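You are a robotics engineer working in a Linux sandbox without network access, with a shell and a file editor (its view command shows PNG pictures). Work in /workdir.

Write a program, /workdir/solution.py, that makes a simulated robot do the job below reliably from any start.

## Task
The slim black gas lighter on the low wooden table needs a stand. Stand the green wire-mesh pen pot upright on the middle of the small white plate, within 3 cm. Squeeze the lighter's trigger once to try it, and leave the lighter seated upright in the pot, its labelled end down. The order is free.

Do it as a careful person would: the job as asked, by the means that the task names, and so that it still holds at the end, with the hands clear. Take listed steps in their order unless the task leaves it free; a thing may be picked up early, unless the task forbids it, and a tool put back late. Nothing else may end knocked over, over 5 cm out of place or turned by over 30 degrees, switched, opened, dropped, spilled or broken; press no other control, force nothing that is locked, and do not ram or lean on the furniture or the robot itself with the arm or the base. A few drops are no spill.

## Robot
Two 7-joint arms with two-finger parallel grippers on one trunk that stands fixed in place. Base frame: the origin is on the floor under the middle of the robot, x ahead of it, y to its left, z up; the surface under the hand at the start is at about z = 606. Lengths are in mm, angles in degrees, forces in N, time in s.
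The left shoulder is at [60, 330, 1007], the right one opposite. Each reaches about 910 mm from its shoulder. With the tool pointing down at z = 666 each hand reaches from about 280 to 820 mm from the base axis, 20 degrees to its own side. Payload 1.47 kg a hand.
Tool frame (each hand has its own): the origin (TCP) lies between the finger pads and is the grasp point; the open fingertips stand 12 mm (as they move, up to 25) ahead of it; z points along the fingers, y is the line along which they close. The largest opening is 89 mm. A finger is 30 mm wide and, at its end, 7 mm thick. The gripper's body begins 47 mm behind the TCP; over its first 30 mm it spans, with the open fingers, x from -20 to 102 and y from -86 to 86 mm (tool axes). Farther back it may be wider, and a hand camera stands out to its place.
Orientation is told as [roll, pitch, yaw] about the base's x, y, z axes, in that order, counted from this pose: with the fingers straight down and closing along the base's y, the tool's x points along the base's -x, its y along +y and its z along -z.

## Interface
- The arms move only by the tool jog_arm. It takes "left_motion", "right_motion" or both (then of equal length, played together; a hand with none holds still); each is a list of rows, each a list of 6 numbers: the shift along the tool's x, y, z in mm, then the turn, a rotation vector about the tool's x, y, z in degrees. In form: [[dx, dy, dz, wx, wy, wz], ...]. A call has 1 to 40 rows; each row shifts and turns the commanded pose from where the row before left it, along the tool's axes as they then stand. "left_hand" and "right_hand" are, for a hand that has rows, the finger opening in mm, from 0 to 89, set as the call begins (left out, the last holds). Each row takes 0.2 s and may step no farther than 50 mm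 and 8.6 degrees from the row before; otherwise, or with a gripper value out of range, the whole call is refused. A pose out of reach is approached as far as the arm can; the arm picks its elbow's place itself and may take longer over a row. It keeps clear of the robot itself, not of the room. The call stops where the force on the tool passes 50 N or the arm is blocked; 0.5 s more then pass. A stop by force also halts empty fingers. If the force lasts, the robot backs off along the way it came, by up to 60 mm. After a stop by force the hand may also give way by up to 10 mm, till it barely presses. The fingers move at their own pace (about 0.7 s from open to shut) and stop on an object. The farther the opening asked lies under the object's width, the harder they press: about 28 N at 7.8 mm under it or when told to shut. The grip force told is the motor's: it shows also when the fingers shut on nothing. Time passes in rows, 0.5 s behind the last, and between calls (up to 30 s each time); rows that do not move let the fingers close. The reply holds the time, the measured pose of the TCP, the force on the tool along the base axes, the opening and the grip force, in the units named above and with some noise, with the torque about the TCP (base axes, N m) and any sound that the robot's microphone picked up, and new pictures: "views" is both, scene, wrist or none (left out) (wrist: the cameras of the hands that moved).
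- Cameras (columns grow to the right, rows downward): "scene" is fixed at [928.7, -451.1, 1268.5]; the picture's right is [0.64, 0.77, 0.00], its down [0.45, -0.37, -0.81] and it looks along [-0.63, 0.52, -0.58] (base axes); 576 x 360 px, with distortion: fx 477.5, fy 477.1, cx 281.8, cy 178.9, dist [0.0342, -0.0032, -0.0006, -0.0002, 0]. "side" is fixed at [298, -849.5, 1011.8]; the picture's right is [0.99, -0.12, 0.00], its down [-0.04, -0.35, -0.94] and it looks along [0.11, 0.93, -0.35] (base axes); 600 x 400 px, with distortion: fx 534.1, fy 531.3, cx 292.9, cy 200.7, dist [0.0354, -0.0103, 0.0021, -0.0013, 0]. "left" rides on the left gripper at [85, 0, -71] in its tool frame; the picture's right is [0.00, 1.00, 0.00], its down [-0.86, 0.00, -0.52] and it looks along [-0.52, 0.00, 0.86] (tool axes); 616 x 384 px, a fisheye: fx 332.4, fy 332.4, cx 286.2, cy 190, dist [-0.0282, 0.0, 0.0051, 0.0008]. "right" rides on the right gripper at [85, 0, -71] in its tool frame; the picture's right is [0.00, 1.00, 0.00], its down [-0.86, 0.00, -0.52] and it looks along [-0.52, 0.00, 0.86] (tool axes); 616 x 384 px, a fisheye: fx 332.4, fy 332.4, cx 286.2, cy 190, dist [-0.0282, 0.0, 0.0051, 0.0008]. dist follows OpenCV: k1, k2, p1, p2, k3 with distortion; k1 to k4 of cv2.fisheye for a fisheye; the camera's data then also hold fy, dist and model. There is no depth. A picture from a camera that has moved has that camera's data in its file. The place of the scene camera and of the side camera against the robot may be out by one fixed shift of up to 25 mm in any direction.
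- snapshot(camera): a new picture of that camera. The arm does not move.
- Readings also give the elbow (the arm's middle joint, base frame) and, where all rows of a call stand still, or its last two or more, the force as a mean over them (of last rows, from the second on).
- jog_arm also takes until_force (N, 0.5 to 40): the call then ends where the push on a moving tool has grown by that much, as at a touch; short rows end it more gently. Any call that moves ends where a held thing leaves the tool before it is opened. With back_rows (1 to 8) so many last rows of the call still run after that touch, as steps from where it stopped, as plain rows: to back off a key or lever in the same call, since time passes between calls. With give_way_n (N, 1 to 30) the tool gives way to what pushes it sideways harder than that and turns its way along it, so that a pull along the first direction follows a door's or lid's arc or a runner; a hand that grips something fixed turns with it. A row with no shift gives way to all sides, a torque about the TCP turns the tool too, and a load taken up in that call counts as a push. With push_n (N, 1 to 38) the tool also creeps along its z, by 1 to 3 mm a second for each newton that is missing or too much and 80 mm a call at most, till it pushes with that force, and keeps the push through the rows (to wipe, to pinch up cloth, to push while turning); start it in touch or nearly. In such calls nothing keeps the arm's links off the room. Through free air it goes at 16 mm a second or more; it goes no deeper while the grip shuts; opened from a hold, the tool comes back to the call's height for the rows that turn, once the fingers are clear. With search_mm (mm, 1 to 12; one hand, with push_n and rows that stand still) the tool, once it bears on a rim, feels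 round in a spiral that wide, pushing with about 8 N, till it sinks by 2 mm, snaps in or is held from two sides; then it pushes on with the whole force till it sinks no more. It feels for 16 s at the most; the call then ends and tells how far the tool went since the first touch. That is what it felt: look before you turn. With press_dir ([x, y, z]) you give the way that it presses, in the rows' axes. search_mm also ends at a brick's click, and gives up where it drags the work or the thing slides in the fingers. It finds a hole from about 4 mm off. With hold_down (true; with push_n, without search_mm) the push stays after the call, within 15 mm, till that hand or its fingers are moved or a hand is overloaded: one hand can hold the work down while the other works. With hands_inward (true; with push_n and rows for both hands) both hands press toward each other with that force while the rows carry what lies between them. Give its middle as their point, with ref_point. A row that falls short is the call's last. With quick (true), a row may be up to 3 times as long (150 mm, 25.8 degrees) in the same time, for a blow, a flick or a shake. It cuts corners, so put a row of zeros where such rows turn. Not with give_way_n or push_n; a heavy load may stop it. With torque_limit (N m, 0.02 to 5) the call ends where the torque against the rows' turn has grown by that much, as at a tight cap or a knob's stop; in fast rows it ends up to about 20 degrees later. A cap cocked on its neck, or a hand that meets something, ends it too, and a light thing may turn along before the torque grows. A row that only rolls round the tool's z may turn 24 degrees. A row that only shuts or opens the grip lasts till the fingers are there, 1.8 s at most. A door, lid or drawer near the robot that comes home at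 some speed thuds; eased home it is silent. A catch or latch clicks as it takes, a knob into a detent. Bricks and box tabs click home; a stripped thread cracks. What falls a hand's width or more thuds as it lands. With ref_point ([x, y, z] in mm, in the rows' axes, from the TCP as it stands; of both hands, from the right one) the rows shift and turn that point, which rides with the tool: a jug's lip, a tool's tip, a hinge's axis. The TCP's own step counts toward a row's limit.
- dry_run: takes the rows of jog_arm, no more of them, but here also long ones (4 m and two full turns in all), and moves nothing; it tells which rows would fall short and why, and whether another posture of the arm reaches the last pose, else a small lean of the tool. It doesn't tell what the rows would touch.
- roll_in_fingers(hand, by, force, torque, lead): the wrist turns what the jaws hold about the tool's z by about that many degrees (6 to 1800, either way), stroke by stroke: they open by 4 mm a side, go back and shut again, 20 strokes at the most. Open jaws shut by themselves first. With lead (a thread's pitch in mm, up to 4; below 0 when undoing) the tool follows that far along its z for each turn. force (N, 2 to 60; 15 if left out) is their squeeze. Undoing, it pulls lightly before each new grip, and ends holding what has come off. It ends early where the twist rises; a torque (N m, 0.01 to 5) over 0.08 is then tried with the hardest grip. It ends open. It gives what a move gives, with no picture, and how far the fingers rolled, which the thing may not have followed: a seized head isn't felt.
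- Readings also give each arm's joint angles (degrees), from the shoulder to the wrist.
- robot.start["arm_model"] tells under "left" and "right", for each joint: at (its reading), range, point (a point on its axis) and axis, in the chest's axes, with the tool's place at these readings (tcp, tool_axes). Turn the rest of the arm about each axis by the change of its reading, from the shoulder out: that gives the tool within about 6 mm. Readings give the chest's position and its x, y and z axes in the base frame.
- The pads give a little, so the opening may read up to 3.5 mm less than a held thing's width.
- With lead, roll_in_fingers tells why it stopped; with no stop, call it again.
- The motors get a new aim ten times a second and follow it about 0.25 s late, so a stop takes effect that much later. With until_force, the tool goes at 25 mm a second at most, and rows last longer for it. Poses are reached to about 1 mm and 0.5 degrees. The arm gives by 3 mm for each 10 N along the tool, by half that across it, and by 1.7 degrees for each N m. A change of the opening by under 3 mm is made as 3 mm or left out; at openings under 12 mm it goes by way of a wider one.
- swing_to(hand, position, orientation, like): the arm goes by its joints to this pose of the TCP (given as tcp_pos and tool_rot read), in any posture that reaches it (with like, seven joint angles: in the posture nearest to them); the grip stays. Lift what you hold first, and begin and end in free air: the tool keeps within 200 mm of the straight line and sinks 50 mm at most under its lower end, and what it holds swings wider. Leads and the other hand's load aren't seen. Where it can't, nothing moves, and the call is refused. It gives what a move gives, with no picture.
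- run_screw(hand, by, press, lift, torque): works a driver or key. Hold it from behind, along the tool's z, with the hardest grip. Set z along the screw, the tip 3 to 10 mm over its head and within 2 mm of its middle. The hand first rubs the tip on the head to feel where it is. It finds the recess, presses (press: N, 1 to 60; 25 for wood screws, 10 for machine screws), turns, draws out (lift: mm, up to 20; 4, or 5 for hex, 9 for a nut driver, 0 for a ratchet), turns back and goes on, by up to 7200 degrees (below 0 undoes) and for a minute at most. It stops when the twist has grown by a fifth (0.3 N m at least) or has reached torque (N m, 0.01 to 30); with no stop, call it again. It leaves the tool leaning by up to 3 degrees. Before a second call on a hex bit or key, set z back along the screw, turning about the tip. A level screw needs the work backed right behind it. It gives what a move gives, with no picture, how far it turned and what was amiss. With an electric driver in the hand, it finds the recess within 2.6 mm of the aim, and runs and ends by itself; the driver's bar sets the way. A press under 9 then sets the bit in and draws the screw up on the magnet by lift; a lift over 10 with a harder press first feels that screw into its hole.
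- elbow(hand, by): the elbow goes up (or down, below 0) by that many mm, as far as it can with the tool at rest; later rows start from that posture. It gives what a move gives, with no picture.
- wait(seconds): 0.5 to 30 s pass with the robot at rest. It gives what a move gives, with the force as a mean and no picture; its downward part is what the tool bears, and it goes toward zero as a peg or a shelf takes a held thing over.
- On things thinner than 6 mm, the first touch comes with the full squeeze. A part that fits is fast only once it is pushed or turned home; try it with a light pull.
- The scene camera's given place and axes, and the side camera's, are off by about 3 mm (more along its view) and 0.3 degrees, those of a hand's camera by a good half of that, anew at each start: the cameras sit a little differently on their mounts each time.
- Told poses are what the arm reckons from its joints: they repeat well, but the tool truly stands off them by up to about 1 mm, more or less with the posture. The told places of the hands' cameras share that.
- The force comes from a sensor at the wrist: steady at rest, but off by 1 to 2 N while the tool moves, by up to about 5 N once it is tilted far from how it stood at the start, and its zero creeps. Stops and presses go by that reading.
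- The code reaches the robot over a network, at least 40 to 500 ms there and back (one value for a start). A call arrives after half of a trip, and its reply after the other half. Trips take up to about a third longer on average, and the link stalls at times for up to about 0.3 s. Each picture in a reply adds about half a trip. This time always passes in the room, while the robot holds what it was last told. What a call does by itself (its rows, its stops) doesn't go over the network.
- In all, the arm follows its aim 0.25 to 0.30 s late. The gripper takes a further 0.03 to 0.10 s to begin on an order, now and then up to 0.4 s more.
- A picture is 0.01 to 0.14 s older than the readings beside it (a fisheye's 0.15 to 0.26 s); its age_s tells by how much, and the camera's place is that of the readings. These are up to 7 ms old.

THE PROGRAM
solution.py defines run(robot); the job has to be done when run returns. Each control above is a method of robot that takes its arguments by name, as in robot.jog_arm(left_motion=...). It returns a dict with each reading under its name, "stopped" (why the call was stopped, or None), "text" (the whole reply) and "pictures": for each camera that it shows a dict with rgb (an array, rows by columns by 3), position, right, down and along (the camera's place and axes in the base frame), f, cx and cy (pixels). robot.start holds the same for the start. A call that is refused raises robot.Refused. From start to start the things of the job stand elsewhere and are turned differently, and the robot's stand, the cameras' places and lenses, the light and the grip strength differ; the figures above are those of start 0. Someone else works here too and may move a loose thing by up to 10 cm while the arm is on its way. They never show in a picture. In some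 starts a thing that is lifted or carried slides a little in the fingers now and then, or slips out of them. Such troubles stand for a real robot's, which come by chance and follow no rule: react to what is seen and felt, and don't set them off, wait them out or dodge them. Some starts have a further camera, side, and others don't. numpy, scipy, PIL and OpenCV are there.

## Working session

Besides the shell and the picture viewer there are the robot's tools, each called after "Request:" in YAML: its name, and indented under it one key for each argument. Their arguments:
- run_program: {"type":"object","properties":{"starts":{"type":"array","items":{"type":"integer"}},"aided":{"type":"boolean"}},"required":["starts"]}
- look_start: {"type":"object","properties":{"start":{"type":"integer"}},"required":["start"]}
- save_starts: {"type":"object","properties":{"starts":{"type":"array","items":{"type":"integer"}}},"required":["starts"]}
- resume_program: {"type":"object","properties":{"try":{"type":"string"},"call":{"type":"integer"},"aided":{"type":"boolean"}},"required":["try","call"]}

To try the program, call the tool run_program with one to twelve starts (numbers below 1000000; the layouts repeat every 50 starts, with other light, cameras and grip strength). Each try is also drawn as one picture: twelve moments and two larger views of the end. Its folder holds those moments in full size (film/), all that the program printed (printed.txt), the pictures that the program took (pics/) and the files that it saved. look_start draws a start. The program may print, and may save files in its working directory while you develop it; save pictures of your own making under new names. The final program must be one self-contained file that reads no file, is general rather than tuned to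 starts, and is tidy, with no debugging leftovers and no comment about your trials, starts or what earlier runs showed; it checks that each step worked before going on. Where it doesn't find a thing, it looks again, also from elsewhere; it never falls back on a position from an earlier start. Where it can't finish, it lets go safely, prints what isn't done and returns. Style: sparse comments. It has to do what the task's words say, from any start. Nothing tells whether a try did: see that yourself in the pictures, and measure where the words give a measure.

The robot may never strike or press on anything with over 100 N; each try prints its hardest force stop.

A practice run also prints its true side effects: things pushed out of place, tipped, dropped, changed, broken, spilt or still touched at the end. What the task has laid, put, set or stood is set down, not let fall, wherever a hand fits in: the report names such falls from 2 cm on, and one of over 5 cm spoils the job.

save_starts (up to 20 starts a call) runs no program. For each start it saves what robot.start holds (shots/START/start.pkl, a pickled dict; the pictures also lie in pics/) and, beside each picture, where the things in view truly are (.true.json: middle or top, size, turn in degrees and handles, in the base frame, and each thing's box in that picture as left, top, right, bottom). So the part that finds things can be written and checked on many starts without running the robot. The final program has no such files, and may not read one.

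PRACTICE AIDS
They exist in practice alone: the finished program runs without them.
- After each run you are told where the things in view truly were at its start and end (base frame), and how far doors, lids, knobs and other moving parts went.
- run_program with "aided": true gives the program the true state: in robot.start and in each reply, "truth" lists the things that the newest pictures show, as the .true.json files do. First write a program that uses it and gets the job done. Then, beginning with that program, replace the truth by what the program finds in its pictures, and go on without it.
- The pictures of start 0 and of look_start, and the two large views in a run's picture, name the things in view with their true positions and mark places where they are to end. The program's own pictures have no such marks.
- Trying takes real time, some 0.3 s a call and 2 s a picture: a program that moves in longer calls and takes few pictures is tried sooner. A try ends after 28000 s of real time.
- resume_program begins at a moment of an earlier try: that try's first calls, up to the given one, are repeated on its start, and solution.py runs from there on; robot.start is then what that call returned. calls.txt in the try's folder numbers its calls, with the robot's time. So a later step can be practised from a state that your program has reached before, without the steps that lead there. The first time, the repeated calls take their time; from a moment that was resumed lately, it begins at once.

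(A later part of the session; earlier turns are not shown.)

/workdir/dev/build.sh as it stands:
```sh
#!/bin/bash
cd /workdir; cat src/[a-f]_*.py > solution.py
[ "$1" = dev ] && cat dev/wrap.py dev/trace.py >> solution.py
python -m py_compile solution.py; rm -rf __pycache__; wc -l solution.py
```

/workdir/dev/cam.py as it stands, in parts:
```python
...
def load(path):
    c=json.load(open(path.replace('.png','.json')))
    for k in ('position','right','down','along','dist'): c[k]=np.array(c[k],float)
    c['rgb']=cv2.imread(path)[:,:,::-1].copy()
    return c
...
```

```bash
cd /workdir; cat src/f_job.py
```

```text
# ---------------------------------------------------------------- the job

# Places for a hand to look from: x, y toward its own side, tilt.
LOOKOUTS = [(390, 190, -15), (540, 150, -15), (400, 320, -12), (330, 120, -25), (480, 260, 0), (600, 110, -30)]
SEEN, SURE = 0.36, 0.55


class Job:
    def __init__(self, robot):
        self.body, self.room, self.mapped, self.overview = Body(robot), None, False, []
        self.where, self.set_down = {}, set()
        self.squeezed, self.tries, self.slack = False, Counter(), 0
        self.hand = self.opening = self.load = self.sample_view = None

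    def planner(self, hand, where=None):
        return Planner(self.body, hand, self.room, where or self.where, self.slack)

    # ---- looking

    def look(self):
        return [self.body.view(hand) for hand in HANDS]

    def level_at(self, thing, pose):
        support, rise = {POT: (PLATE, POT_SEAT), LIGHTER: (POT, POT_FLOOR)}.get(thing, (None, 0))
        if support in self.where and apart(pose, self.where[support]) < 30 and lean(self.where[support]) < 30:
            return self.where[support][2, 3] + rise
        return TABLE

    def seek(self, thing, views, near, known):
        """The best fit of the thing, if that is not the known one: standing elsewhere, or fallen."""
        found = best_of([known, find_standing(thing, views, near, partial(self.level_at, thing))])
        if found.quality >= SURE or thing is PLATE:
            return found
        fallen = [find_lying(thing, views, near)]
        if found.hits:
            fallen.append(fit(thing, found.pose, views, ANYHOW, 20))
        if thing is LIGHTER and POT in self.where:
            fallen.append(find_leaning(self.where[POT], views))
        fallen = best_of(f for f in fallen if f.quality > max(0.45, 1.3 * found.quality) and lean(f.pose) > 8)
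        return fallen if fallen.hits else found

    def locate(self, thing, views, anywhere=False):
        """Find the thing near where it was, or anywhere; False if it is not to be seen."""
        last, found, there = self.where.get(thing), best_of([]), False
        if last is not None:
            found = (refine(thing, last, views, self.level_at(thing, last)) if lean(last) < 8
                     else fit(thing, last, views, ANYHOW if lean(last) < 70 else ON_SUPPORT))
            enough = SEEN if apart(found.pose, last) < 10 else SURE
            there = found.quality >= enough or fills(thing, last, views)
        if anywhere or not there:
            found = self.seek(thing, views, None if anywhere else last, found)
        if found.quality >= SEEN and found.hits >= 30:
            self.where[thing] = found.pose
            return True
        return there

    def locate_all(self, views, anywhere=False):
        """Returns the things that are not to be seen."""
        return [thing for thing in (PLATE, POT, LIGHTER) if not self.locate(thing, views, anywhere)]

    def unseen(self, hand, goals, thing, place):
        """For each pose of the open hand, how much of the thing its camera would miss."""
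        view, pose = self.sample_view[hand]
        points = apply(pose @ np.linalg.inv(goals) @ place, thing.balls[:, :3])
        return 1 - view.sample(view.open * np.float32(1), points).mean(1)

    def go_to(self, hand, places):
        """Swing to one of the places, each x, y toward the hand's own side, tilt and cost."""
        side = self.body.arms[hand].side
        options = np.array([(*place, heading) for place in places for heading in (15, 0, -25, -50)])
        goals = np.array([tool([x, y * side, 965], heading * side, tilt) for x, y, tilt, _, heading in options])
        costs = options[:, 3] + np.abs(options[:, 4]) / 60
        for thing, place in self.where.items():
            weight = 15 if self.load and thing is self.load.thing else 1.5
            costs += weight * self.unseen(hand, goals, thing, place)
            if thing is PLATE:
                costs += 1.5 * self.unseen(hand, goals, LIGHTER, place)
        return self.body.swing(hand, self.planner(hand).travel(goals, costs))

    def glance(self, hand):
        """A picture from another place, if there is a way to one; the hand then comes back."""
        pose, posture = self.body.pose(hand), self.body.joints(hand)[0]
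        places = [(x, y, tilt, -np.hypot(x - pose[0, 3], y - abs(pose[1, 3])) / 40)
                  for x, y, tilt in product((330, 420, 510), (160, 250, 340), (-10, 5, 20))]
        if not self.go_to(hand, places):
            return []
        view = self.body.view(hand)
        self.body.swing(hand, [(pose, posture)])
        return [view]

    def park(self, hand):
        places = product((330, 400), (200, 270, 340), (-15, -3))
        if not self.go_to(hand, [(x, y, tilt, (340 - y) / 25) for x, y, tilt in places]):
            print(f"The {hand} arm finds no way aside.")

    def come_out(self, hand, place):
        """Leave the start, where the arm may be close to things not yet seen, for the first lookout."""
        now, side, (x, y, tilt) = self.body.pose(hand), self.body.arms[hand].side, place
        goals = np.array([tool([x + ahead, y * side, 965], heading, tilt)
                          for ahead, heading in product((0, 50), (0, 15, -15, 30, -30, 50, -50))])
        if now[2, 3] < 895 and apart(now, goals[0]) > 150:
            self.body.jog(hand, [shift(z=900 - now[2, 3]) @ now])
        self.body.swing(hand, self.planner(hand).draw_in(goals))

    def explore(self):
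        """Look from one place after another till the room is mapped and all things are found."""
        views, self.mapped = [], False
        for count, place in enumerate(LOOKOUTS, 1):
            for hand in HANDS:
                if self.room:
                    self.go_to(hand, [(*place, 0)])
                else:
                    self.come_out(hand, place)
            views += self.look()
            self.sample_view = self.sample_view or {
                hand: (view, self.body.pose(hand)) for hand, view in zip(HANDS, views)}
            missing = self.locate_all(views, anywhere=True)
            self.room = Room(views, list(self.where.items()))
            if count >= 3 and not missing:
                break
        self.mapped, self.overview = True, views[-4:]
        for hand in HANDS:
            self.park(hand)
        if missing:
            raise GiveUp("cannot find the " + " or the ".join(thing.name for thing in missing))

    def survey(self):
        if self.mapped:
            self.overview = self.look()
        if not self.mapped or self.locate_all(self.overview):
            self.explore()

    def look_closely(self, thing, surveyed):
        """Find the thing under the hand. If it has not moved, the earlier pictures help with its depth."""
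        views = self.look()
        if not self.locate(thing, views):
            raise Retry(f"the {thing.name} is not to be seen under the hand")
        distance, angle = gap(surveyed, self.where[thing])
        if distance < 12 and angle < 20:
            self.locate(thing, views + self.overview)
        return self.where[thing]

    # ---- the state of the job

    def pot_on_plate(self):
        pot = self.where[POT]
        return POT in self.set_down and apart(pot, self.where[PLATE]) < 14 and lean(pot) < 7

    def lighter_in_pot(self):
        x, y, z = (np.linalg.inv(self.where[POT]) @ self.where[LIGHTER])[:3, 3]
        return np.hypot(x, y) < 36 and -10 < z < 60

    def lighter_seated(self):
        return LIGHTER in self.set_down and self.lighter_in_pot() and lean(self.where[LIGHTER]) < 7

    def undone(self):
        known = len(self.where) == len(THINGS)
        steps = {"the pot is not on the plate": known and self.pot_on_plate(),
                 "the lighter is not seated in the pot": known and self.lighter_seated(),
                 "the trigger is not squeezed": self.squeezed}
        return [text for text, done in steps.items() if not done]

    # ---- moving things

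    def space(self, thing, spots):
        """How far each spot on the table lies from everything but the thing."""
        others = [balls_of(other, pose) for other, pose in self.where.items() if other is not thing]
        return np.minimum(self.room.at(self.room.low, spots[:, :3, 3]),
                          nearest(spots[:, None, :3, 3], 0, np.vstack(others)))

    def aims(self, thing, support):
        """Poses to set the thing down in, on its support or else on the bare table, and their costs."""
        if support is None:
            spots = np.array([shift(x, y, TABLE) for x, y in product(range(370, 600, 35), range(-300, 310, 35))])
            way = np.linalg.norm(spots[:, :2, 3] - self.where[thing][:2, 3], axis=1) + np.abs(spots[:, 1, 3])
            spots = spots[np.argsort(way / 6 - np.minimum(self.space(thing, spots), 140))[[0, 4]]]
        else:
            base = self.where[support]
            spots = [shift(*base[:2, 3], self.level_at(thing, base))]
        goals = np.array([spot @ turn(UP, angle) for spot in spots for angle in range(0, 360, 30)])
        costs = np.arange(len(goals)) // 12 * 1.5
        if support is POT and not self.squeezed:
            for i, goal in enumerate(goals[:6]):
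                planners = [self.planner(hand, {**self.where, LIGHTER: goal}) for hand in HANDS]
                plans = [plan for one in planners for plan in one.approaches(LIGHTER, TRIGGER_GRASPS, swing=False)]
                costs[i::6] = min([plan.cost for plan in plans], default=50)
        return goals, costs, {POT: POT.height + 32, PLATE: CARRY[POT] - POT_SEAT, None: 20}[support]

    def approaches(self, hand, thing, grasps):
        """Ways to take hold, the best first; one that has been tried counts as worse."""
        plans = self.planner(hand).approaches(thing, grasps)
        for plan in plans:
            plan.cost += 3 * self.tries[hand, plan.grasp]
        return sorted(plans, key=lambda plan: plan.cost)

    def plan_pick(self, thing, grasps, support):
        """The best way to take hold that also lets the thing be carried to its goal."""
        aims, options = self.aims(thing, support), []
        for hand in HANDS:
            plans = self.approaches(hand, thing, grasps)
            for batch in (plans[first:first + 14] for first in range(0, len(plans), 14)):
                ends = np.array([plan.end for plan in batch])
                held = np.linalg.inv([plan.grasp.pose for plan in batch])
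                carries = self.planner(hand).carries(thing, ends, held, grasps[0].widths[1], *aims)
                options += [(plan.cost + carry.cost, plan) for plan, carry in zip(batch, carries)]
                if min(cost for cost, _ in options) < Planner.NO_WAY:
                    break
        cost, plan = min(options, key=lambda option: option[0], default=(np.inf, None))
        return plan if cost < Planner.NO_WAY else None

    def reach(self, thing, plan):
        """Bring the open fingers round the thing, checking on the way that it is still there."""
        body, hand, surveyed = self.body, plan.hand, self.where[thing]
        planned = aim = surveyed @ plan.grasp.aim
        self.hand, self.opening = hand, plan.grasp.opening
        self.tries[hand, plan.grasp] += 1
        if not body.swing(hand, [(plan.high, plan.posture)]):
            raise Retry(f"the {hand} arm cannot swing over the {thing.name}")
        body.grip(hand, plan.grasp.opening)
        for trust in (1, 0.5, 0.5, 0.5, 0.5):
            body.move(hand, [aim @ shift(z=-STANDOFF)], 6, until_force=6)
            seen = self.look_closely(thing, surveyed) @ plan.grasp.aim
            distance, angle = gap(planned, seen)
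            if distance > 20 or angle > 25:
                raise Retry(f"the {thing.name} is not where it was")
            distance, angle = gap(aim, seen)
            aim = between(aim, seen, trust)
            if distance < 2 and angle < 4:
                break
        body.move(hand, [aim], 5, until_force=6)

    def pick(self, thing, plan):
        self.reach(thing, plan)
        self.set_down.discard(thing)
        low, high = plan.grasp.widths
        if not low < self.body.grip(plan.hand, 0) < high:
            raise Retry(f"the fingers did not shut on the {thing.name}")
        held = np.linalg.inv(plan.grasp.pose)
        self.load = SimpleNamespace(thing=thing, grasp=plan.grasp, width=self.body.width(plan.hand),
                                    taken=held, held=held)

    def bear(self, poses, step):
        """Move the load, and see that it is still in the fingers."""
        stopped = self.body.jog(self.hand, poses, step)
        self.feel_load()
        if stopped or gap(self.body.pose(self.hand), poses[-1])[0] > 6:
            raise Retry(f"the carry was cut short: {stopped or 'out of reach'}")

    def feel_load(self):
        if self.body.width(self.hand) < min(self.load.grasp.widths[0], self.load.width - 0.5):
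            thing, self.load = self.load.thing, None
            raise Retry(f"the {thing.name} has slipped out of the fingers")

    def fit_load(self, views):
        """Update how the load sits in the fingers. True if it has plainly slid there."""
        pose, load = self.body.pose(self.hand), self.load
        pivot = load.grasp.pose[2, 3]
        kept = fit(load.thing, pose @ load.taken, views, IN_HAND, 10, pivot)
        guesses = [shift(z=-sink) @ pose @ shift(x=slide) @ turn([0, 1, 0], swing) @ load.taken
                   for sink, slide, swing in product((0, 18), (-18, 0, 18), (-16, 0, 16))]
        fits = (fit(load.thing, guess, views, SLID, 16, pivot) for guess in guesses)
        free = best_of(f for f in fits if f.pose[2, 3] < kept.pose[2, 3] + 15)
        slid = free.quality >= SEEN and free.score > 1.2 * kept.score and max(gap(kept.pose, free.pose)) > 3.5
        if slid or kept.quality >= SEEN:
            load.held = np.linalg.inv(pose) @ (free if slid else kept).pose
        self.where[load.thing] = pose @ load.held
        return slid

    def see_load(self, views):
        """How far a load has slid is hard to judge from two pictures, so that takes a third."""
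        if self.fit_load(views) and self.fit_load(views + self.glance(OTHER[self.hand])):
            self.load.taken = self.load.held

    def see_support(self, support, goal):
        """Look at the load and its support. Returns where the load has to be set down."""
        views, thing = self.look(), self.load.thing
        self.see_load(views)
        if support is POT:
            self.locate(PLATE, views)
        if support:
            if not self.locate(support, views):
                raise Retry(f"the {support.name} is not to be seen by the {thing.name}")
            if support is POT and not self.pot_on_plate():
                raise Retry("the pot no longer stands on the plate")
            goal = shift(*self.where[support][:2, 3], self.level_at(thing, self.where[support]))
        return shift(*goal[:3, 3]) @ turn(UP, yaw(self.where[thing]))

    def line_up(self, support, expected, hover):
        """Bring the load upright over its goal, which is returned; None if that has moved away."""
        for _ in range(4):
            goal = self.see_support(support, expected)
            if apart(goal, expected) > 25:
                break
            place, over = self.where[self.load.thing], shift(z=hover) @ goal
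            distance, angle = gap(place, over)
            if distance > 1.5 or angle > 1.2:
                self.bear([over @ np.linalg.inv(self.load.held)], 10)
            if apart(place, over) < 5 and angle < 2:
                return goal
        return None

    def carry(self, support):
        """Take the load over its support, or over bare table. Returns the pose to set it down in."""
        hand, load = self.hand, self.load
        for _ in range(4):
            goals, costs, hover = self.aims(load.thing, support)
            plan = self.planner(hand).carries(load.thing, self.body.joints(hand), load.held[None],
                                              load.width, goals, costs, hover)[0]
            if plan.cost >= Planner.NO_WAY:
                raise Retry(f"there is no way to carry the {load.thing.name}")
            self.bear(plan.poses[:3], 22)
            if support:
                moved = apart(self.see_support(support, plan.goal), plan.goal) > 15
                if gap(load.held @ load.grasp.pose, np.eye(4))[0] > 14:
                    raise Retry(f"the {load.thing.name} has slid in the fingers")
                if moved:
                    continue
            self.bear(plan.poses[3:5], 22)
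            goal = self.line_up(support, plan.goal, hover)
            if goal is not None:
                return goal
        raise Retry(f"the {load.thing.name} cannot be lined up")

    def straighten(self):
        """Bring the held lighter upright within the pot. Returns the pose to set it down in."""
        middle = shift(*self.where[POT][:2, 3], self.where[POT][2, 3] + POT_FLOOR)
        self.bear([shift(z=14) @ middle @ turn(UP, yaw(self.where[LIGHTER])) @ self.load.grasp.pose], 8)
        return self.line_up(None, middle, 14)

    def lower(self, goal):
        """Let the load down till it bears, and let go."""
        body, hand, load = self.body, self.hand, self.load
        end = goal @ np.linalg.inv(load.held)

        def height():
            return body.pose(hand)[2, 3] - end[2, 3]

        if height() > 18:
            body.jog(hand, [shift(z=12) @ end], 5, until_force=6)
        for _ in range(4):
            self.feel_load()
            before = height()
            if not body.jog(hand, [shift(z=-16) @ end], 1.5, until_force=3) or height() > before - 2:
                break
        self.feel_load()
        if height() > 38:
            self.bear([shift(z=20) @ body.pose(hand)], 10)
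            raise Retry(f"the {load.thing.name} meets something on its way down")
        body.grip(hand, self.opening)
        self.where[load.thing], self.load = goal, None

    def put_down(self):
        """Stand the load on the table, right where it is if there is room."""
        place = self.where[self.load.thing] = self.body.pose(self.hand) @ self.load.held
        here, goal = shift(*place[:2, 3], TABLE), None
        if lean(place) < 25 and self.space(self.load.thing, here[None])[0] > 45:
            goal = self.line_up(None, here, max(place[2, 3] - TABLE, 5))
        self.lower(self.carry(None) if goal is None else goal)

    def withdraw(self):
        """Back the opened fingers away and park the arm."""
        body, hand = self.body, self.hand
        high, short, now = way_in(body.pose(hand))
        if now[2, 3] < TRANSIT + 40:
            body.jog(hand, [short], 12)
            body.jog(hand, [high])
        body.grip(hand, 89)
        self.hand = None
        self.park(hand)

    def transfer(self, thing, grasps, support):
        """Set the thing on its support or on the bare table; False if there is no way."""
        plan = self.plan_pick(thing, grasps, support)
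        if not plan:
            return False
        askew = thing is LIGHTER and self.lighter_in_pot() and not self.lighter_seated()
        self.pick(thing, plan)
        goal = self.straighten() if askew else None
        self.lower(goal if support and goal is not None else self.carry(support))
        if support:
            self.set_down.add(thing)
        return True

    def squeeze(self):
        """Pinch the trigger against the lighter's back, once; False if there is no way."""
        plans = [plan for hand in HANDS for plan in self.approaches(hand, LIGHTER, TRIGGER_GRASPS)]
        if not plans:
            return False
        plan = min(plans, key=lambda plan: plan.cost)
        self.reach(LIGHTER, plan)
        self.tries["squeeze"] += 1
        width = self.body.grip(plan.hand, 34)
        self.squeezed = "click" in self.body.now["text"] or 41 < width < 46.5
        self.body.grip(plan.hand, plan.grasp.opening)
        return True

    def ways_on(self):
        """The next step, and after it those that could make room for it."""
        lighter, pot = self.where[LIGHTER], self.where[POT]
        if lean(pot) > 45:
            raise GiveUp("the pot has fallen over")
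        seat, *aside = (partial(self.transfer, LIGHTER, *how)
                        for how in ((NOZZLE_GRASPS, POT), (NOZZLE_GRASPS, None), (BODY_GRASPS, None)))
        if lean(lighter) > 35:
            return aside[1:]
        if self.pot_on_plate():
            return [self.squeeze, seat] if self.lighter_seated() else [seat, *aside]
        if self.lighter_in_pot() or apart(lighter, self.where[PLATE]) < 90:
            return aside
        return [partial(self.transfer, POT, RIM_GRASPS, support) for support in (PLATE, None)] + aside

    def advance(self):
        """Take the next step. Each time it is barred, the berth round the clutter narrows a little."""
        ways = self.ways_on()
        if ways[0]():
            return
        self.slack += 6
        if self.slack > 36:
            raise GiveUp("there is no safe way to take hold")
        if not any(way() for way in ways):
            self.mapped = False
            raise Retry("no way is free")

    def let_go(self):
        """Set down what the hand still holds and take the hand away."""
        if self.load:
            try:
                self.put_down()
            except Retry as why:
                print(f"Letting go here: {why}.")
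        if self.load:
            self.body.jog(self.hand, [shift(z=-OVER_RIM - 10) @ self.body.pose(self.hand)], 4.2, until_force=4)
            self.load = None
        if self.hand:
            if self.body.width(self.hand) < self.opening - 3:
                self.body.grip(self.hand, self.opening)
            self.withdraw()

    def work(self):
        for rounds_left in reversed(range(30)):
            try:
                self.let_go()
                self.survey()
                if not self.undone() or not rounds_left:
                    return
                if self.tries["squeeze"] >= 3 and not self.squeezed:
                    raise GiveUp("the trigger does not give")
                self.advance()
            except (Retry, self.body.robot.Refused) as why:
                print(f"Looking again: {why}.")


def run(robot):
    job = Job(robot)
    try:
        job.work()
    except GiveUp as why:
        print(f"Stopping: {why}.")
    undone = job.undone()
    print("Not done: " + "; ".join(undone) + "." if undone else "The job is done.")
```

```bash
cd /workdir; dev/build.sh dev; cat dev/wrap.py | head -70; cat dev/scan.py
```

```text
1344 solution.py


import sys as _sys, pickle as _pickle, time as _time, traceback as _tb
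class _Spy:
    def __init__(s, robot):
        s._r, s.start, s.Refused, s.log = robot, robot.start, robot.Refused, [('start', {}, robot.start)]
    def __getattr__(s, name):
        def call(**kw):
            try:
                rep = getattr(s._r, name)(**kw)
            except s._r.Refused as e:
                s.log.append((name, kw, str(e))); print('   REFUSED', name, e); raise
            s.log.append((name, kw, rep))
            if name != 'snapshot':
                h = kw.get('hand') or ('left' if 'left_motion' in kw else 'right')
                extra = [l for l in rep['text'].split('\n') if l and not l.startswith(('left_', 'right_', 'chest', 'time', 'stops so far', 'hardest')) and 'joints allow' not in l]
                print('   #%d t%.0f %s %s' % (len(s.log) - 1, rep['time_s'], name[:5], h[0]), np.round(rep[h + '_tcp_pos']).astype(int).tolist(), 'J', np.round(rep[h + '_joint angles']).astype(int).tolist(), 'w', rep[h + '_width'], 'F', rep[h + '_ft_force'], *extra)
            return rep
        return call
_run = run
def run(robot):
    global SPY
    out = _sys.stdout; _sys.stdout = open('log.txt', 'w'); SPY = _Spy(robot); t0 = _time.process_time()
    try:
        _run(SPY)
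    except Exception:
        print(_tb.format_exc()); print('CRASH')
    finally:
        print('cpu %.0f s, %d calls' % (_time.process_time() - t0, len(SPY.log)))
        _sys.stdout.close(); _sys.stdout = out
        for _, _, rep in SPY.log:
            if isinstance(rep, dict):
                for c in [c for c in rep.get('pictures', {}) if c not in HANDS]: del rep['pictures'][c]
        _pickle.dump(SPY.log, open('log.pkl', 'wb'))
    print(*[l[:150] for l in open('log.txt').read().split('\n') if l and not l.startswith(' ')][-5:], sep='\n')
import sys,re,ast,glob,numpy as np
for f in [g for a in sys.argv[1:] for g in sorted(glob.glob(f'runs/{a}/log.txt'))]:
    out=[]
    for l in open(f):
        l=l.rstrip(); s=re.sub(r' J \[[^]]*\]','',l); s=re.sub(' +',' ',s).replace(', ',',')
        m=re.search(r'err (\[[^]]*\])',l); q=re.search(r' q([0-9.]+)',l); e=np.abs(ast.literal_eval(m.group(1))).max() if m else 0
        touch='stopped' in l and not re.search(r' w ([0-9]|2[0-3])\.\d ',l)
        if e>4.5 or (q and float(q.group(1))<.42) or touch or 'leant' in l or 'reach' in l or 'REFUSED' in l or 'NONE' in l or 'locate False' in l or 'fit_load True' in l or 'heard' in l and not re.search(r' w 4[4-6]\.',l) or (l and not l.startswith(' ') and not l.startswith(('cpu','The job'))): out.append(s[:150])
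    print(f[5:-8],*out,sep='\n')
```

Request:
run_program:
  starts: [88,89,124,162]
  aided: true

```text
start 88: the program ran to its end; ended at 168 s after 89 calls; force stops 0; side effects: none; picture: runs/021_start88/film.png
truly, at the start (base frame, mm): pen pot middle [555.0, -157.0, 655.0], turned 18.0 degrees; small plate middle [418.0, -227.0, 616.0], turned -98.0 degrees; gas lighter middle [588.0, 128.0, 714.0], turned -115.0 degrees; gas lighter trigger middle [565.0, 139.0, 731.0], slid to -0.0 (shut 0.0, open 2.0); pen pot top [555.0, -157.0, 610.0], turned 18.0 degrees; rice cooker menu key middle [663.0, -240.0, 756.0], slid to -0.0 (shut 0.0, open 2.0); paper rice sack middle [818.0, 225.0, 815.0], turned -12.0 degrees; rice cooker stop key middle [704.0, -179.0, 768.0], slid to -0.0 (shut 0.0, open 2.0); rice cooker cook key middle [704.0, -301.0, 768.0], slid to -0.0 (shut 0.0, open 2.0); brown rice bag middle [715.0, 438.0, 719.0], turned 0.0 degrees; water pitcher lid middle [450.0, -500.0, 832.0], turned to -0.0 degrees (shut 0.0, open 100.0); rice cooker lid release button middle [784.0, -240.0, 790.0], slid to -0.0 (shut 0.0, open 2.0); rice storage bin middle [808.0, 438.0, 798.0], turned 0.0 degrees; water pitcher middle [477.0, -500.0, 719.0], turned 0.0 degrees; rice bin lid middle [808.0, 438.0, 999.0], turned 0.0 degrees; kettle lid middle [850.0, 15.0, 797.0], turned 0.0 degrees
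truly, at the end (base frame, mm): pen pot middle [418.0, -227.0, 664.0], turned 15.0 degrees; small plate middle [418.0, -227.0, 616.0], turned -98.0 degrees; gas lighter middle [418.0, -227.0, 726.0], turned 121.0 degrees; gas lighter trigger middle [440.0, -214.0, 744.0], slid to -0.0 (shut 0.0, open 2.0); pen pot top [418.0, -227.0, 619.0], turned 15.0 degrees; water pitcher lid middle [450.0, -500.0, 832.0], turned to -0.0 degrees (shut 0.0, open 100.0); large measuring beaker middle [672.0, 440.0, 1108.0], turned 0.0 degrees; water pitcher middle [477.0, -500.0, 719.0], turned 0.0 degrees; rice cooker menu key middle [663.0, -240.0, 756.0], slid to -0.0 (shut 0.0, open 2.0); brown rice bag middle [715.0, 438.0, 719.0], turned 0.0 degrees; rice bin lid middle [808.0, 438.0, 999.0], turned 0.0 degrees; rice cooker cook key middle [704.0, -301.0, 768.0], slid to -0.0 (shut 0.0, open 2.0)
truly, parts that move: gas lighter trigger slides from 0 (shut) to 2 (open) mm: -0 at the start, -0 to 1.8 on the way, -0 at the end; rice cooker menu key slides from 0 (shut) to 2 (open) mm: -0 at the start, -0 to -0 on the way, -0 at the end; rice cooker stop key slides from 0 (shut) to 2 (open) mm: -0 at the start, -0 to -0 on the way, -0 at the end; rice cooker cook key slides from 0 (shut) to 2 (open) mm: -0 at the start, -0 to -0 on the way, -0 at the end; water pitcher lid turns from 0 (shut) to 100 (open) degrees: -0 at the start, -0 to -0 on the way, -0 at the end; rice cooker lid release button slides from 0 (shut) to 2 (open) mm: -0 at the start, -0 to -0 on the way, -0 at the end; rice cooker lid turns from 0 (shut) to 85 (open) degrees: 1.1 at the start, 1.1 to 1.1 on the way, 1.1 at the end
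The job is done.
cpu 23 s, 90 calls

start 89: the program ran to its end; ended at 156 s after 86 calls; force stops 0; side effects: none; picture: runs/021_start89/film.png
truly, at the start (base frame, mm): pen pot middle [462.0, -234.0, 655.0], turned 22.0 degrees; small plate middle [570.0, 15.0, 616.0], turned 89.0 degrees; gas lighter middle [543.0, 168.0, 714.0], turned -3.0 degrees; gas lighter trigger middle [542.0, 143.0, 731.0], slid to -0.0 (shut 0.0, open 2.0); pen pot top [462.0, -234.0, 610.0], turned 22.0 degrees; rice cooker menu key middle [663.0, -190.0, 756.0], slid to -0.0 (shut 0.0, open 2.0); rice cooker cook key middle [704.0, -251.0, 768.0], slid to -0.0 (shut 0.0, open 2.0); rice cooker stop key middle [704.0, -129.0, 768.0], slid to -0.0 (shut 0.0, open 2.0); rice cooker lid release button middle [784.0, -190.0, 790.0], slid to -0.0 (shut 0.0, open 2.0); water pitcher lid middle [450.0, -450.0, 832.0], turned to -0.0 degrees (shut 0.0, open 100.0); paper rice sack middle [818.0, 275.0, 815.0], turned -12.0 degrees; rice cooker middle [815.0, -190.0, 693.0], turned -90.0 degrees; water pitcher middle [477.0, -450.0, 719.0], turned 0.0 degrees; brown rice bag middle [715.0, 488.0, 719.0], turned 0.0 degrees; rice cooker lid middle [863.0, -190.0, 766.0], turned to 1.1 degrees (shut 0.0, open 85.0); kettle lid middle [850.0, 65.0, 797.0], turned 0.0 degrees
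truly, at the end (base frame, mm): pen pot middle [570.0, 15.0, 664.0], turned 84.0 degrees; small plate middle [570.0, 15.0, 616.0], turned 88.0 degrees; gas lighter middle [570.0, 10.0, 726.0], turned -2.0 degrees; gas lighter trigger middle [568.0, -16.0, 743.0], slid to -0.0 (shut 0.0, open 2.0); pen pot top [571.0, 16.0, 619.0], turned 84.0 degrees; water pitcher lid middle [450.0, -450.0, 832.0], turned to -0.0 degrees (shut 0.0, open 100.0); water pitcher middle [477.0, -450.0, 719.0], turned 0.0 degrees; large measuring beaker middle [672.0, 490.0, 1108.0], turned 0.0 degrees; rice cooker menu key middle [663.0, -190.0, 756.0], slid to -0.0 (shut 0.0, open 2.0); rice cooker cook key middle [704.0, -251.0, 768.0], slid to -0.0 (shut 0.0, open 2.0); rice cooker stop key middle [704.0, -129.0, 768.0], slid to -0.0 (shut 0.0, open 2.0); brown rice bag middle [715.0, 488.0, 719.0], turned 0.0 degrees; rice cooker lid release button middle [784.0, -190.0, 790.0], slid to -0.0 (shut 0.0, open 2.0); rice bin lid middle [808.0, 488.0, 999.0], turned 0.0 degrees
truly, parts that move: gas lighter trigger slides from 0 (shut) to 2 (open) mm: -0 at the start, -0 to 1.8 on the way, -0 at the end; rice cooker menu key slides from 0 (shut) to 2 (open) mm: -0 at the start, -0 to -0 on the way, -0 at the end; rice cooker cook key slides from 0 (shut) to 2 (open) mm: -0 at the start, -0 to -0 on the way, -0 at the end; rice cooker stop key slides from 0 (shut) to 2 (open) mm: -0 at the start, -0 to -0 on the way, -0 at the end; rice cooker lid release button slides from 0 (shut) to 2 (open) mm: -0 at the start, -0 to -0 on the way, -0 at the end; water pitcher lid turns from 0 (shut) to 100 (open) degrees: -0 at the start, -0 to -0 on the way, -0 at the end; rice cooker lid turns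 from 0 (shut) to 85 (open) degrees: 1.1 at the start, 1.1 to 1.1 on the way, 1.1 at the end
Looking again: the left arm cannot swing over the lighter.
Looking again: the left arm cannot swing over the lighter.
The job is done.
cpu 19 s, 87 calls

start 124: the program ran to its end; ended at 200 s after 89 calls; force stops 0; side effects: none; picture: runs/021_start124/film.png
truly, at the start (base frame, mm): pen pot middle [494.0, -393.0, 655.0], turned 1.0 degrees; small plate middle [519.0, 150.0, 616.0], turned 113.0 degrees; gas lighter middle [644.0, 156.0, 714.0], turned -64.0 degrees; gas lighter trigger middle [621.0, 145.0, 731.0], slid to -0.0 (shut 0.0, open 2.0); pen pot top [494.0, -393.0, 610.0], turned 1.0 degrees; water pitcher lid middle [450.0, -500.0, 832.0], turned to -0.0 degrees (shut 0.0, open 100.0); water pitcher middle [477.0, -500.0, 719.0], turned 0.0 degrees; microwave cord middle [591.0, -750.0, 782.0]; paper rice sack middle [818.0, 225.0, 815.0], turned -12.0 degrees; large measuring beaker middle [672.0, 440.0, 1108.0], turned 0.0 degrees; kettle lid middle [850.0, 15.0, 797.0], turned 0.0 degrees; rice bin lid middle [808.0, 438.0, 999.0], turned 0.0 degrees; brown rice bag middle [715.0, 438.0, 719.0], turned 0.0 degrees; soy sauce bottle middle [578.0, -816.0, 642.0], turned -50.0 degrees; rice cooker stop key middle [704.0, -179.0, 768.0], slid to -0.0 (shut 0.0, open 2.0); rice storage bin middle [808.0, 438.0, 798.0], turned 0.0 degrees
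truly, at the end (base frame, mm): pen pot middle [520.0, 149.0, 664.0], turned -141.0 degrees; small plate middle [520.0, 149.0, 616.0], turned 113.0 degrees; gas lighter middle [524.0, 150.0, 726.0], turned -60.0 degrees; gas lighter trigger middle [502.0, 137.0, 743.0], slid to -0.0 (shut 0.0, open 2.0); pen pot top [520.0, 149.0, 619.0], turned -141.0 degrees; water pitcher lid middle [450.0, -500.0, 832.0], turned to -0.0 degrees (shut 0.0, open 100.0); large measuring beaker middle [672.0, 440.0, 1108.0], turned 0.0 degrees; water pitcher middle [477.0, -500.0, 719.0], turned 0.0 degrees; sticky note middle [277.0, 532.0, 1213.0], turned 0.0 degrees; rice cooker menu key middle [663.0, -240.0, 756.0], slid to -0.0 (shut 0.0, open 2.0); brown rice bag middle [715.0, 438.0, 719.0], turned 0.0 degrees; rice bin lid middle [808.0, 438.0, 999.0], turned 0.0 degrees; rice cooker cook key middle [704.0, -301.0, 768.0], slid to -0.0 (shut 0.0, open 2.0); clipboard middle [220.0, 533.0, 1338.0], turned 0.0 degrees
truly, parts that move: gas lighter trigger slides from 0 (shut) to 2 (open) mm: -0 at the start, -0 to 1.8 on the way, -0 at the end; water pitcher lid turns from 0 (shut) to 100 (open) degrees: -0 at the start, -0 to -0 on the way, -0 at the end; rice cooker stop key slides from 0 (shut) to 2 (open) mm: -0 at the start, -0 to -0 on the way, -0 at the end; rice cooker menu key slides from 0 (shut) to 2 (open) mm: -0 at the start, -0 to -0 on the way, -0 at the end; rice cooker cook key slides from 0 (shut) to 2 (open) mm: -0 at the start, -0 to -0 on the way, -0 at the end; rice cooker lid release button slides from 0 (shut) to 2 (open) mm: -0 at the start, -0 to -0 on the way, -0 at the end; rice cooker lid turns from 0 (shut) to 85 (open) degrees: 1.1 at the start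, 1.1 to 1.1 on the way, 1.1 at the end
Looking again: the pot is not where it was.
The job is done.
cpu 19 s, 90 calls

start 162: the program ran to its end; ended at 358 s after 193 calls; force stops 0; side effects: none; picture: runs/021_start162/film.png
truly, at the start (base frame, mm): pen pot middle [473.0, -232.0, 655.0], turned 128.0 degrees; small plate middle [449.0, 31.0, 616.0], turned -156.0 degrees; gas lighter middle [684.0, -33.0, 714.0], turned 150.0 degrees; gas lighter trigger middle [697.0, -11.0, 731.0], slid to -0.0 (shut 0.0, open 2.0); pen pot top [473.0, -232.0, 610.0], turned 128.0 degrees; water pitcher lid middle [450.0, -500.0, 832.0], turned to -0.0 degrees (shut 0.0, open 100.0); paper rice sack middle [818.0, 225.0, 815.0], turned -12.0 degrees; water pitcher middle [477.0, -500.0, 719.0], turned 0.0 degrees; kettle lid middle [850.0, 15.0, 797.0], turned 0.0 degrees; microwave cord middle [591.0, -750.0, 782.0]; brown rice bag middle [715.0, 438.0, 719.0], turned 0.0 degrees; steel kettle middle [869.0, 10.0, 723.0], turned 165.0 degrees; rice storage bin middle [808.0, 438.0, 798.0], turned 0.0 degrees; rice cooker stop key middle [704.0, -179.0, 768.0], slid to -0.0 (shut 0.0, open 2.0); rice bin lid middle [808.0, 438.0, 999.0], turned 0.0 degrees; large measuring beaker middle [672.0, 440.0, 1108.0], turned 0.0 degrees
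truly, at the end (base frame, mm): pen pot middle [450.0, 31.0, 664.0], turned -169.0 degrees; small plate middle [450.0, 31.0, 616.0], turned -157.0 degrees; gas lighter middle [449.0, 26.0, 726.0], turned 180.0 degrees; gas lighter trigger middle [449.0, 52.0, 744.0], slid to -0.0 (shut 0.0, open 2.0); pen pot top [450.0, 31.0, 619.0], turned -169.0 degrees; large measuring beaker middle [672.0, 440.0, 1108.0], turned 0.0 degrees; water pitcher lid middle [450.0, -500.0, 832.0], turned to -0.0 degrees (shut 0.0, open 100.0); rice cooker menu key middle [663.0, -240.0, 756.0], slid to -0.0 (shut 0.0, open 2.0); brown rice bag middle [715.0, 438.0, 719.0], turned 0.0 degrees; water pitcher middle [477.0, -500.0, 719.0], turned 0.0 degrees; rice bin lid middle [808.0, 438.0, 999.0], turned 0.0 degrees; rice cooker stop key middle [704.0, -179.0, 768.0], slid to -0.0 (shut 0.0, open 2.0); rice cooker cook key middle [704.0, -301.0, 768.0], slid to -0.0 (shut 0.0, open 2.0)
truly, parts that move: gas lighter trigger slides from 0 (shut) to 2 (open) mm: -0 at the start, -0 to 1.8 on the way, -0 at the end; water pitcher lid turns from 0 (shut) to 100 (open) degrees: -0 at the start, -0 to -0 on the way, -0 at the end; rice cooker stop key slides from 0 (shut) to 2 (open) mm: -0 at the start, -0 to -0 on the way, -0 at the end; rice cooker menu key slides from 0 (shut) to 2 (open) mm: -0 at the start, -0 to -0 on the way, -0 at the end; rice cooker cook key slides from 0 (shut) to 2 (open) mm: -0 at the start, -0 to -0 on the way, -0 at the end; rice cooker lid release button slides from 0 (shut) to 2 (open) mm: -0 at the start, -0 to -0 on the way, -0 at the end; rice cooker lid turns from 0 (shut) to 85 (open) degrees: 1.1 at the start, 1.1 to 1.1 on the way, 1.1 at the end
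The right arm finds no way aside.
The right arm finds no way aside.
The right arm finds no way aside.
The job is done.
cpu 60 s, 194 calls
```

```bash
cd /workdir; python dev/scan.py '021_*'; cat dev/lg.sh
```

```text
021_start124
Looking again: the pot is not where it was.
021_start162
The right arm finds no way aside.
 plan_pick pot->plate NONE (0.1s)
 plan_pick pot->plate NONE (0.1s)
 plan_pick pot->None NONE (0.1s)
 plan_pick pot->plate NONE (0.1s)
 plan_pick pot->plate NONE (0.1s)
 plan_pick pot->None NONE (0.1s)
 plan_pick pot->plate NONE (0.1s)
 plan_pick pot->plate NONE (0.1s)
 plan_pick pot->None NONE (0.1s)
 plan_pick pot->plate NONE (0.1s)
 plan_pick pot->plate NONE (0.1s)
 plan_pick pot->None NONE (0.1s)
 fit_load False2 lighter at [580,-56,727] lean 0.7 | err [-0.2,-0.6,-6.3] tilt 0 dyaw -0 best q0.80 n19 slid [6.6 0.6] (0.6s)
 plan_pick pot->plate NONE (0.1s)
 plan_pick pot->plate NONE (0.1s)
 plan_pick pot->None NONE (0.1s)
 plan_pick pot->plate NONE (0.1s)
The right arm finds no way aside.
 locate False lighter at [581,-57,714] lean 0.0 | err [-1.3,-1.3,-0.4] tilt 0 dyaw -1 best q0.33 n86 (3.5s)
 locate False lighter at [581,-57,714] lean 0.0 | err [-1.3,-1.3,-0.4] tilt 0 dyaw -1 best q0.32 n86 (6.2s)
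The right arm finds no way aside.
The right arm finds no way aside.
021_start88
 fit_load True2 lighter at [464,-122,725] lean 3.2 | err [-0.9,-0.2,0.3] tilt 2 dyaw -0 best q0.69 n19 slid [8.7 3.2] (0.7s)
 fit_load True2 lighter at [414,-230,845] lean 6.1 | err [-0.2,-0.4,-2.8] tilt 2 dyaw -0 best q0.48 n19 slid [13.8 6.1] (0.6s)
 fit_load True3 lighter at [413,-231,848] lean 2.8 | err [-1.3,-0.6,0.0] tilt 2 dyaw -0 best q0.60 n19 slid [8.1 2.8] (1.0s)
021_start89
 locate True lighter at [570,9,726] lean 0.7 | err [0.5,-5.4,0.0] tilt 1 dyaw -0 q0.74 h114 n8 (0.3s)
 REFUSED swing_to it found no way there; nothing moved
Looking again: the left arm cannot swing over the lighter.
 locate True lighter at [571,9,727] lean 0.6 | err [1.1,-5.0,0.7] tilt 1 dyaw -1 q0.76 h118 n8 (0.3s)
 REFUSED swing_to it found no way there; nothing moved
Looking again: the left arm cannot swing over the lighter.
 locate True lighter at [571,9,727] lean 0.6 | err [1.1,-5.0,0.7] tilt 1 dyaw -1 q0.75 h119 n8 (0.3s)
 locate True lighter at [570,5,727] lean 0.3 | err [0.4,-5.2,1.0] tilt 1 dyaw -1 q0.73 h119 n8 (0.3s)
#!/bin/bash
# condensed log
sed 's/ J \[[^]]*\]//; s/  */ /g; s/locate True//; s/, /,/g; s/jog_a //; s/stopped in row.*changed.*/TOUCH/; s/ ([0-9]\.[0-9]s)//; s/\[\([-0-9,]*\)\]/\1/; s/ lean 0.0//; s/ tilt 0 / /' /workdir/runs/$1/log.txt | cut -c1-${2:-125}
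```

View /workdir/runs/021_start162/film.png

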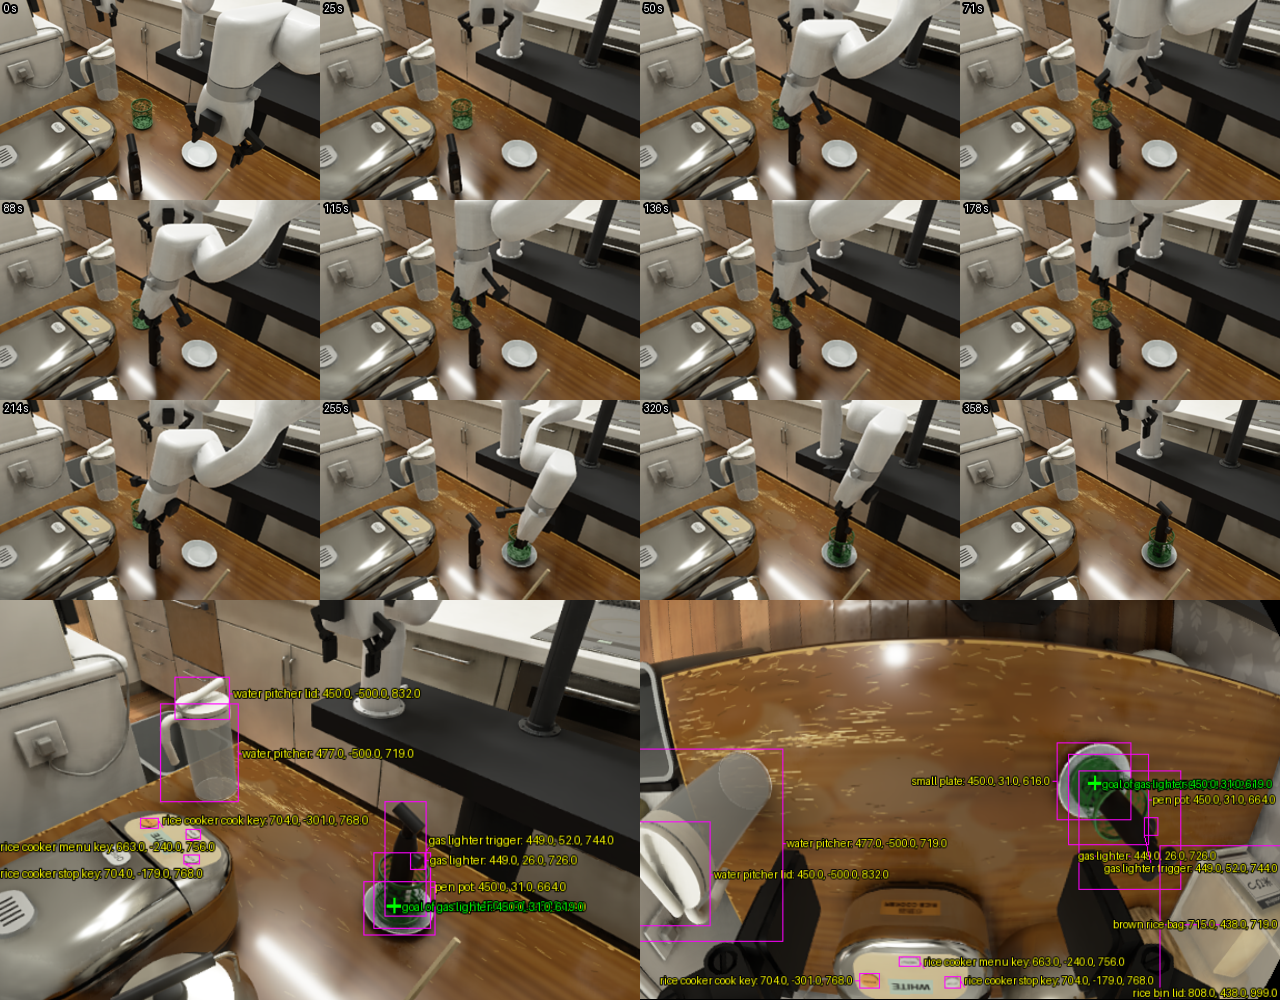

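```bash
cd /workdir; cat dev/t20.py; dev/lg.sh 021_start162 | head -40; python dev/t20.py 021_start162
```

```text
exec(open('dev/tr.py').read().split("if __name__")[0]); exec(open('src/e_plan.py').read()); exec(open('src/f_job.py').read())
np.set_printoptions(precision=0,suppress=True,linewidth=160)
run=sys.argv[1]; L=pickle.load(open(f'runs/{run}/log.pkl','rb')); vs=replay_views(L); d,T,off=layout(int(run.split('start')[1])%50) if int(run.split('start')[1])%50<30 else (None,None,np.zeros(2))
TT={t['name']:t for v in vs[:6] for t in v.truth or [] if 'centre' in t}
placed=[(th,truepose(th,TT[NAMES[th.name]])) for th in THINGS]
ims=[cv2.resize(showroom(Room(vs[:n],placed),off),None,fx=.68,fy=.68) for n in (2,4,6)]+[cv2.resize(draw(v,[]),None,fx=.66,fy=.66) for v in vs[:6]]
cv2.imwrite('v/a.png',mont(ims,3,1))
class R: start=L[0][2]
b=Body(R)
for i,n in ((6,4),(12,6),(99,6)):
    b.now=L[i][2]; p=Planner(b,'right',Room(vs[:n],placed),dict(placed),0); print(i,np.degrees(p.now),p.margins(p.now,89)[0])
    G=np.array([tool([x,-y,965],-h,t) for x,y,t,h in product((330,400),(200,270,340),(-15,-3),(15,0,-25,-50))])
    q,idx=p.arm.postures(G,p.now); m,r=p.margins(q,89); ok=(gap(r,G[idx])[0]<1); print(ok.sum(),'barred by',(m[ok]<p.least).sum(0),'free',(~p.barred(m[ok])).sum())
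    q,idx,m=p.postures(G,89)
    if len(q): print('swing min',p.swing(q,89).min())
 #1 t1 l 604,158,900 w 88.8 F [0.2,-0.4,0.1]
 #2 t3 swing l 440,190,964 w 88.8 F [-0.1,0.0,0.0]
 #3 t4 r 300,-650,900 w 88.8 F [0.2,0.1,-0.1]
 #4 t7 swing r 391,-191,964 w 88.8 F [-0.1,0.1,0.1]
  plate at 448,30,616 | err [-0.7,-1.0,0.0] q0.89 h225 n6
  pot at 472,-234,655 | err [-0.5,-1.6,0.1] q0.84 h180 n6
  lighter at 683,-35,713 | err [-1.4,-1.5,-0.6] dyaw 6 q0.69 h161 n13
 #7 t10 swing l 540,150,965 w 88.8 F [0.4,-0.1,0.5]
  plate at 448,30,616 | err [-0.7,-1.0,0.0] q0.82 h402 n7
  pot at 472,-233,655 lean 0.1 | err [-0.6,-1.4,0.0] q0.87 h382 n7
  lighter at 682,-34,713 | err [-1.6,-1.2,-0.7] dyaw 5 q0.72 h306 n21
 #10 t19 swing l 399,320,965 w 88.8 F [0.2,-0.3,0.2]
  plate at 448,30,616 lean 0.1 | err [-0.9,-1.0,0.1] q0.87 h594 n7
  pot at 472,-233,655 lean 0.1 | err [-0.6,-1.5,0.1] q0.89 h557 n7
  lighter at 682,-35,713 | err [-1.9,-1.6,-0.7] dyaw 7 q0.77 h417 n21
 #13 t25 swing l 400,340,965 w 88.8 F [0.3,-0.1,0.2]
The right arm finds no way aside.
 plan_pick pot->plate NONE
 plan_pick pot->plate NONE
 plan_pick pot->None NONE
 plan_pick lighter->None left cost 7.9 tilt 15
 #14 t29 swing l 683,-19,920 w 88.8 F [0.3,-0.2,0.1]
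 #15 t31 l 683,-19,920 w 52.1 F [-0.1,0.3,-0.4]
 #16 t34 l 682,-19,860 w 52.1 F [0.1,0.2,-0.1]
  lighter at 683,-34,713 | err [-1.1,-0.6,-0.5] dyaw -2 q0.76 h151 n8
  lighter at 682,-34,713 | err [-2.0,-1.3,-0.6] dyaw -1 q0.80 h411 n8
 #19 t38 l 684,-20,861 w 52.1 F [-0.2,-0.2,0.0]
  lighter at 683,-34,713 | err [-1.1,-0.6,-0.5] dyaw -2 q0.74 h146 n8
  lighter at 682,-34,713 | err [-2.0,-1.3,-0.6] dyaw -1 q0.80 h409 n8
 #22 t43 l 683,-35,803 w 52.1 F [0.0,0.1,0.3]
 #23 t44 l 683,-35,804 w 21.6 F [-0.1,0.2,2.7]
 #24 t46 l 684,-35,822 w 21.6 F [0.0,-0.2,-1.2]
 #25 t48 l 580,-57,823 w 21.6 F [0.1,-0.3,-1.4]
 fit_load False2 lighter at 579,-55,733 lean 0.5 | err [-1.0,-1.1,0.4] tilt 1 dyaw -2 best q0.80 n19 slid [1.8 0.7]
 #28 t50 l 581,-59,824 w 21.6 F [0.0,0.0,-1.2]
 #29 t52 l 581,-58,815 w 21.6 F [0.4,-0.1,-1.6]
 #30 t54 l 582,-58,804 w 21.6 F [0.0,-0.2,0.2] TOUCH
 #31 t56 l 581,-58,803 w 21.6 F [0.1,0.1,0.8] TOUCH
 #32 t58 l 581,-58,804 w 51.6 F [0.5,-0.2,0.1]
 #33 t60 l 581,-42,861 w 51.6 F [0.5,-0.3,0.5]Traceback (most recent call last):
  File "/workdir/dev/t20.py", line 11, in <module>
    b.now=L[i][2]; p=Planner(b,'right',Room(vs[:n],placed),dict(placed),0); print(i,np.degrees(p.now),p.margins(p.now,89)[0])
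                     ~~~~~~~^^^^^^^^^^^^^^^^^^^^^^^^^^^^^^^^^^^^^^^^^^^^^^
  File "<string>", line 88, in __init__
  File "<string>", line 18, in joints
KeyError: 'right_joint angles'
```

```bash
cd /workdir; grep -n "swing" runs/021_start162/log.txt | head -12 | cut -c1-170; sed -i 's/for i,n in ((6,4),(12,6),(99,6)):/for i,n in [(int(a.split(":")[0]),int(a.split(":")[1])) for a in sys.argv[2:]]:/' dev/t20.py; python dev/t20.py 021_start162 4:2 7:4 13:6; python - <<'E'
import pickle
L=pickle.load(open('/workdir/runs/021_start162/log.pkl','rb'))
s=L[0][2]; print({k:v for k,v in s.items() if k.startswith('right')})
E
```

```text
2:   #2 t3 swing l [440, 190, 964] J [-25, -5, 38, 120, 14, 75, -142] w 88.8 F [-0.1, 0.0, 0.0]
4:   #4 t7 swing r [391, -191, 964] J [-11, -12, 35, 126, 0, 77, 153] w 88.8 F [-0.1, 0.1, 0.1]
8:   #7 t10 swing l [540, 150, 965] J [5, 19, 14, 92, 4, 82, -147] w 88.8 F [0.4, -0.1, 0.5]
12:   #10 t19 swing l [399, 320, 965] J [-59, -30, 55, 132, 18, 78, 139] w 88.8 F [0.2, -0.3, 0.2]
16:   #13 t25 swing l [400, 340, 965] J [-54, -34, 46, 138, 23, 71, 133] w 88.8 F [0.3, -0.1, 0.2]
22:   #14 t29 swing l [683, -19, 920] J [12, 52, 26, 54, -7, 69, 122] w 88.8 F [0.3, -0.2, 0.1]
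43:   #36 t65 swing l [400, 340, 965] J [-52, -33, 44, 138, 22, 71, 134] w 88.8 F [0.5, -0.3, 0.0]
51:   #39 t71 swing l [580, -41, 921] J [6, 33, 33, 88, -6, 55, 127] w 88.8 F [0.1, 0.1, -0.3]
68:   #57 t102 swing l [399, 340, 965] J [-52, -33, 44, 138, 22, 71, 134] w 88.8 F [0.6, 0.3, 0.6]
76:   #60 t109 swing l [579, -58, 920] J [20, 41, 26, 70, -17, 73, 135] w 88.8 F [0.3, 0.2, 0.5]
94:   #79 t142 swing l [400, 341, 964] J [-52, -33, 44, 138, 22, 70, 134] w 88.8 F [0.1, 0.3, 0.5]
102:   #82 t150 swing l [579, -57, 920] J [7, 49, 51, 69, -36, 78, -36] w 88.8 F [0.3, 0.4, 0.6]
4 [[-11. -12.  35. 126.   0.  77. 153.]] [[158. -40. 344. 110. 240.  22.   1. 245. 364. 317.]]
384 barred by [  0 384   0   0   0  53   0   0   0   0] free 0
7 [[-11. -12.  35. 126.   0.  77. 153.]] [[159. -36. 344. 110. 224.  22.   1. 245. 364. 317.]]
384 barred by [  0 384   0   0   0  53   0   0   0   0] free 0
13 [[-11. -12.  35. 126.   0.  77. 153.]] [[159. -36. 344. 110. 356.  22.   1. 245. 364. 317.]]
384 barred by [  0 384   0   0   0  53   0   0   0   0] free 0
{'right_tcp_pos': [300.3, -650.1, 884.4], 'right_tool_rot': [0.0, 0.0, 0.2], 'right_ft_force': [0.0, 0.0, 0.0], 'right_moment': [0.0, 0.0, 0.0], 'right_width': 88.8, 'right_gripper_force': 0.1, 'right_joint angles': [-32.1, -7.0, -20.8, 138.8, -3.4, 47.8, 129.4], 'right_elbow': [60.9, -352.9, 1303.9]}
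```

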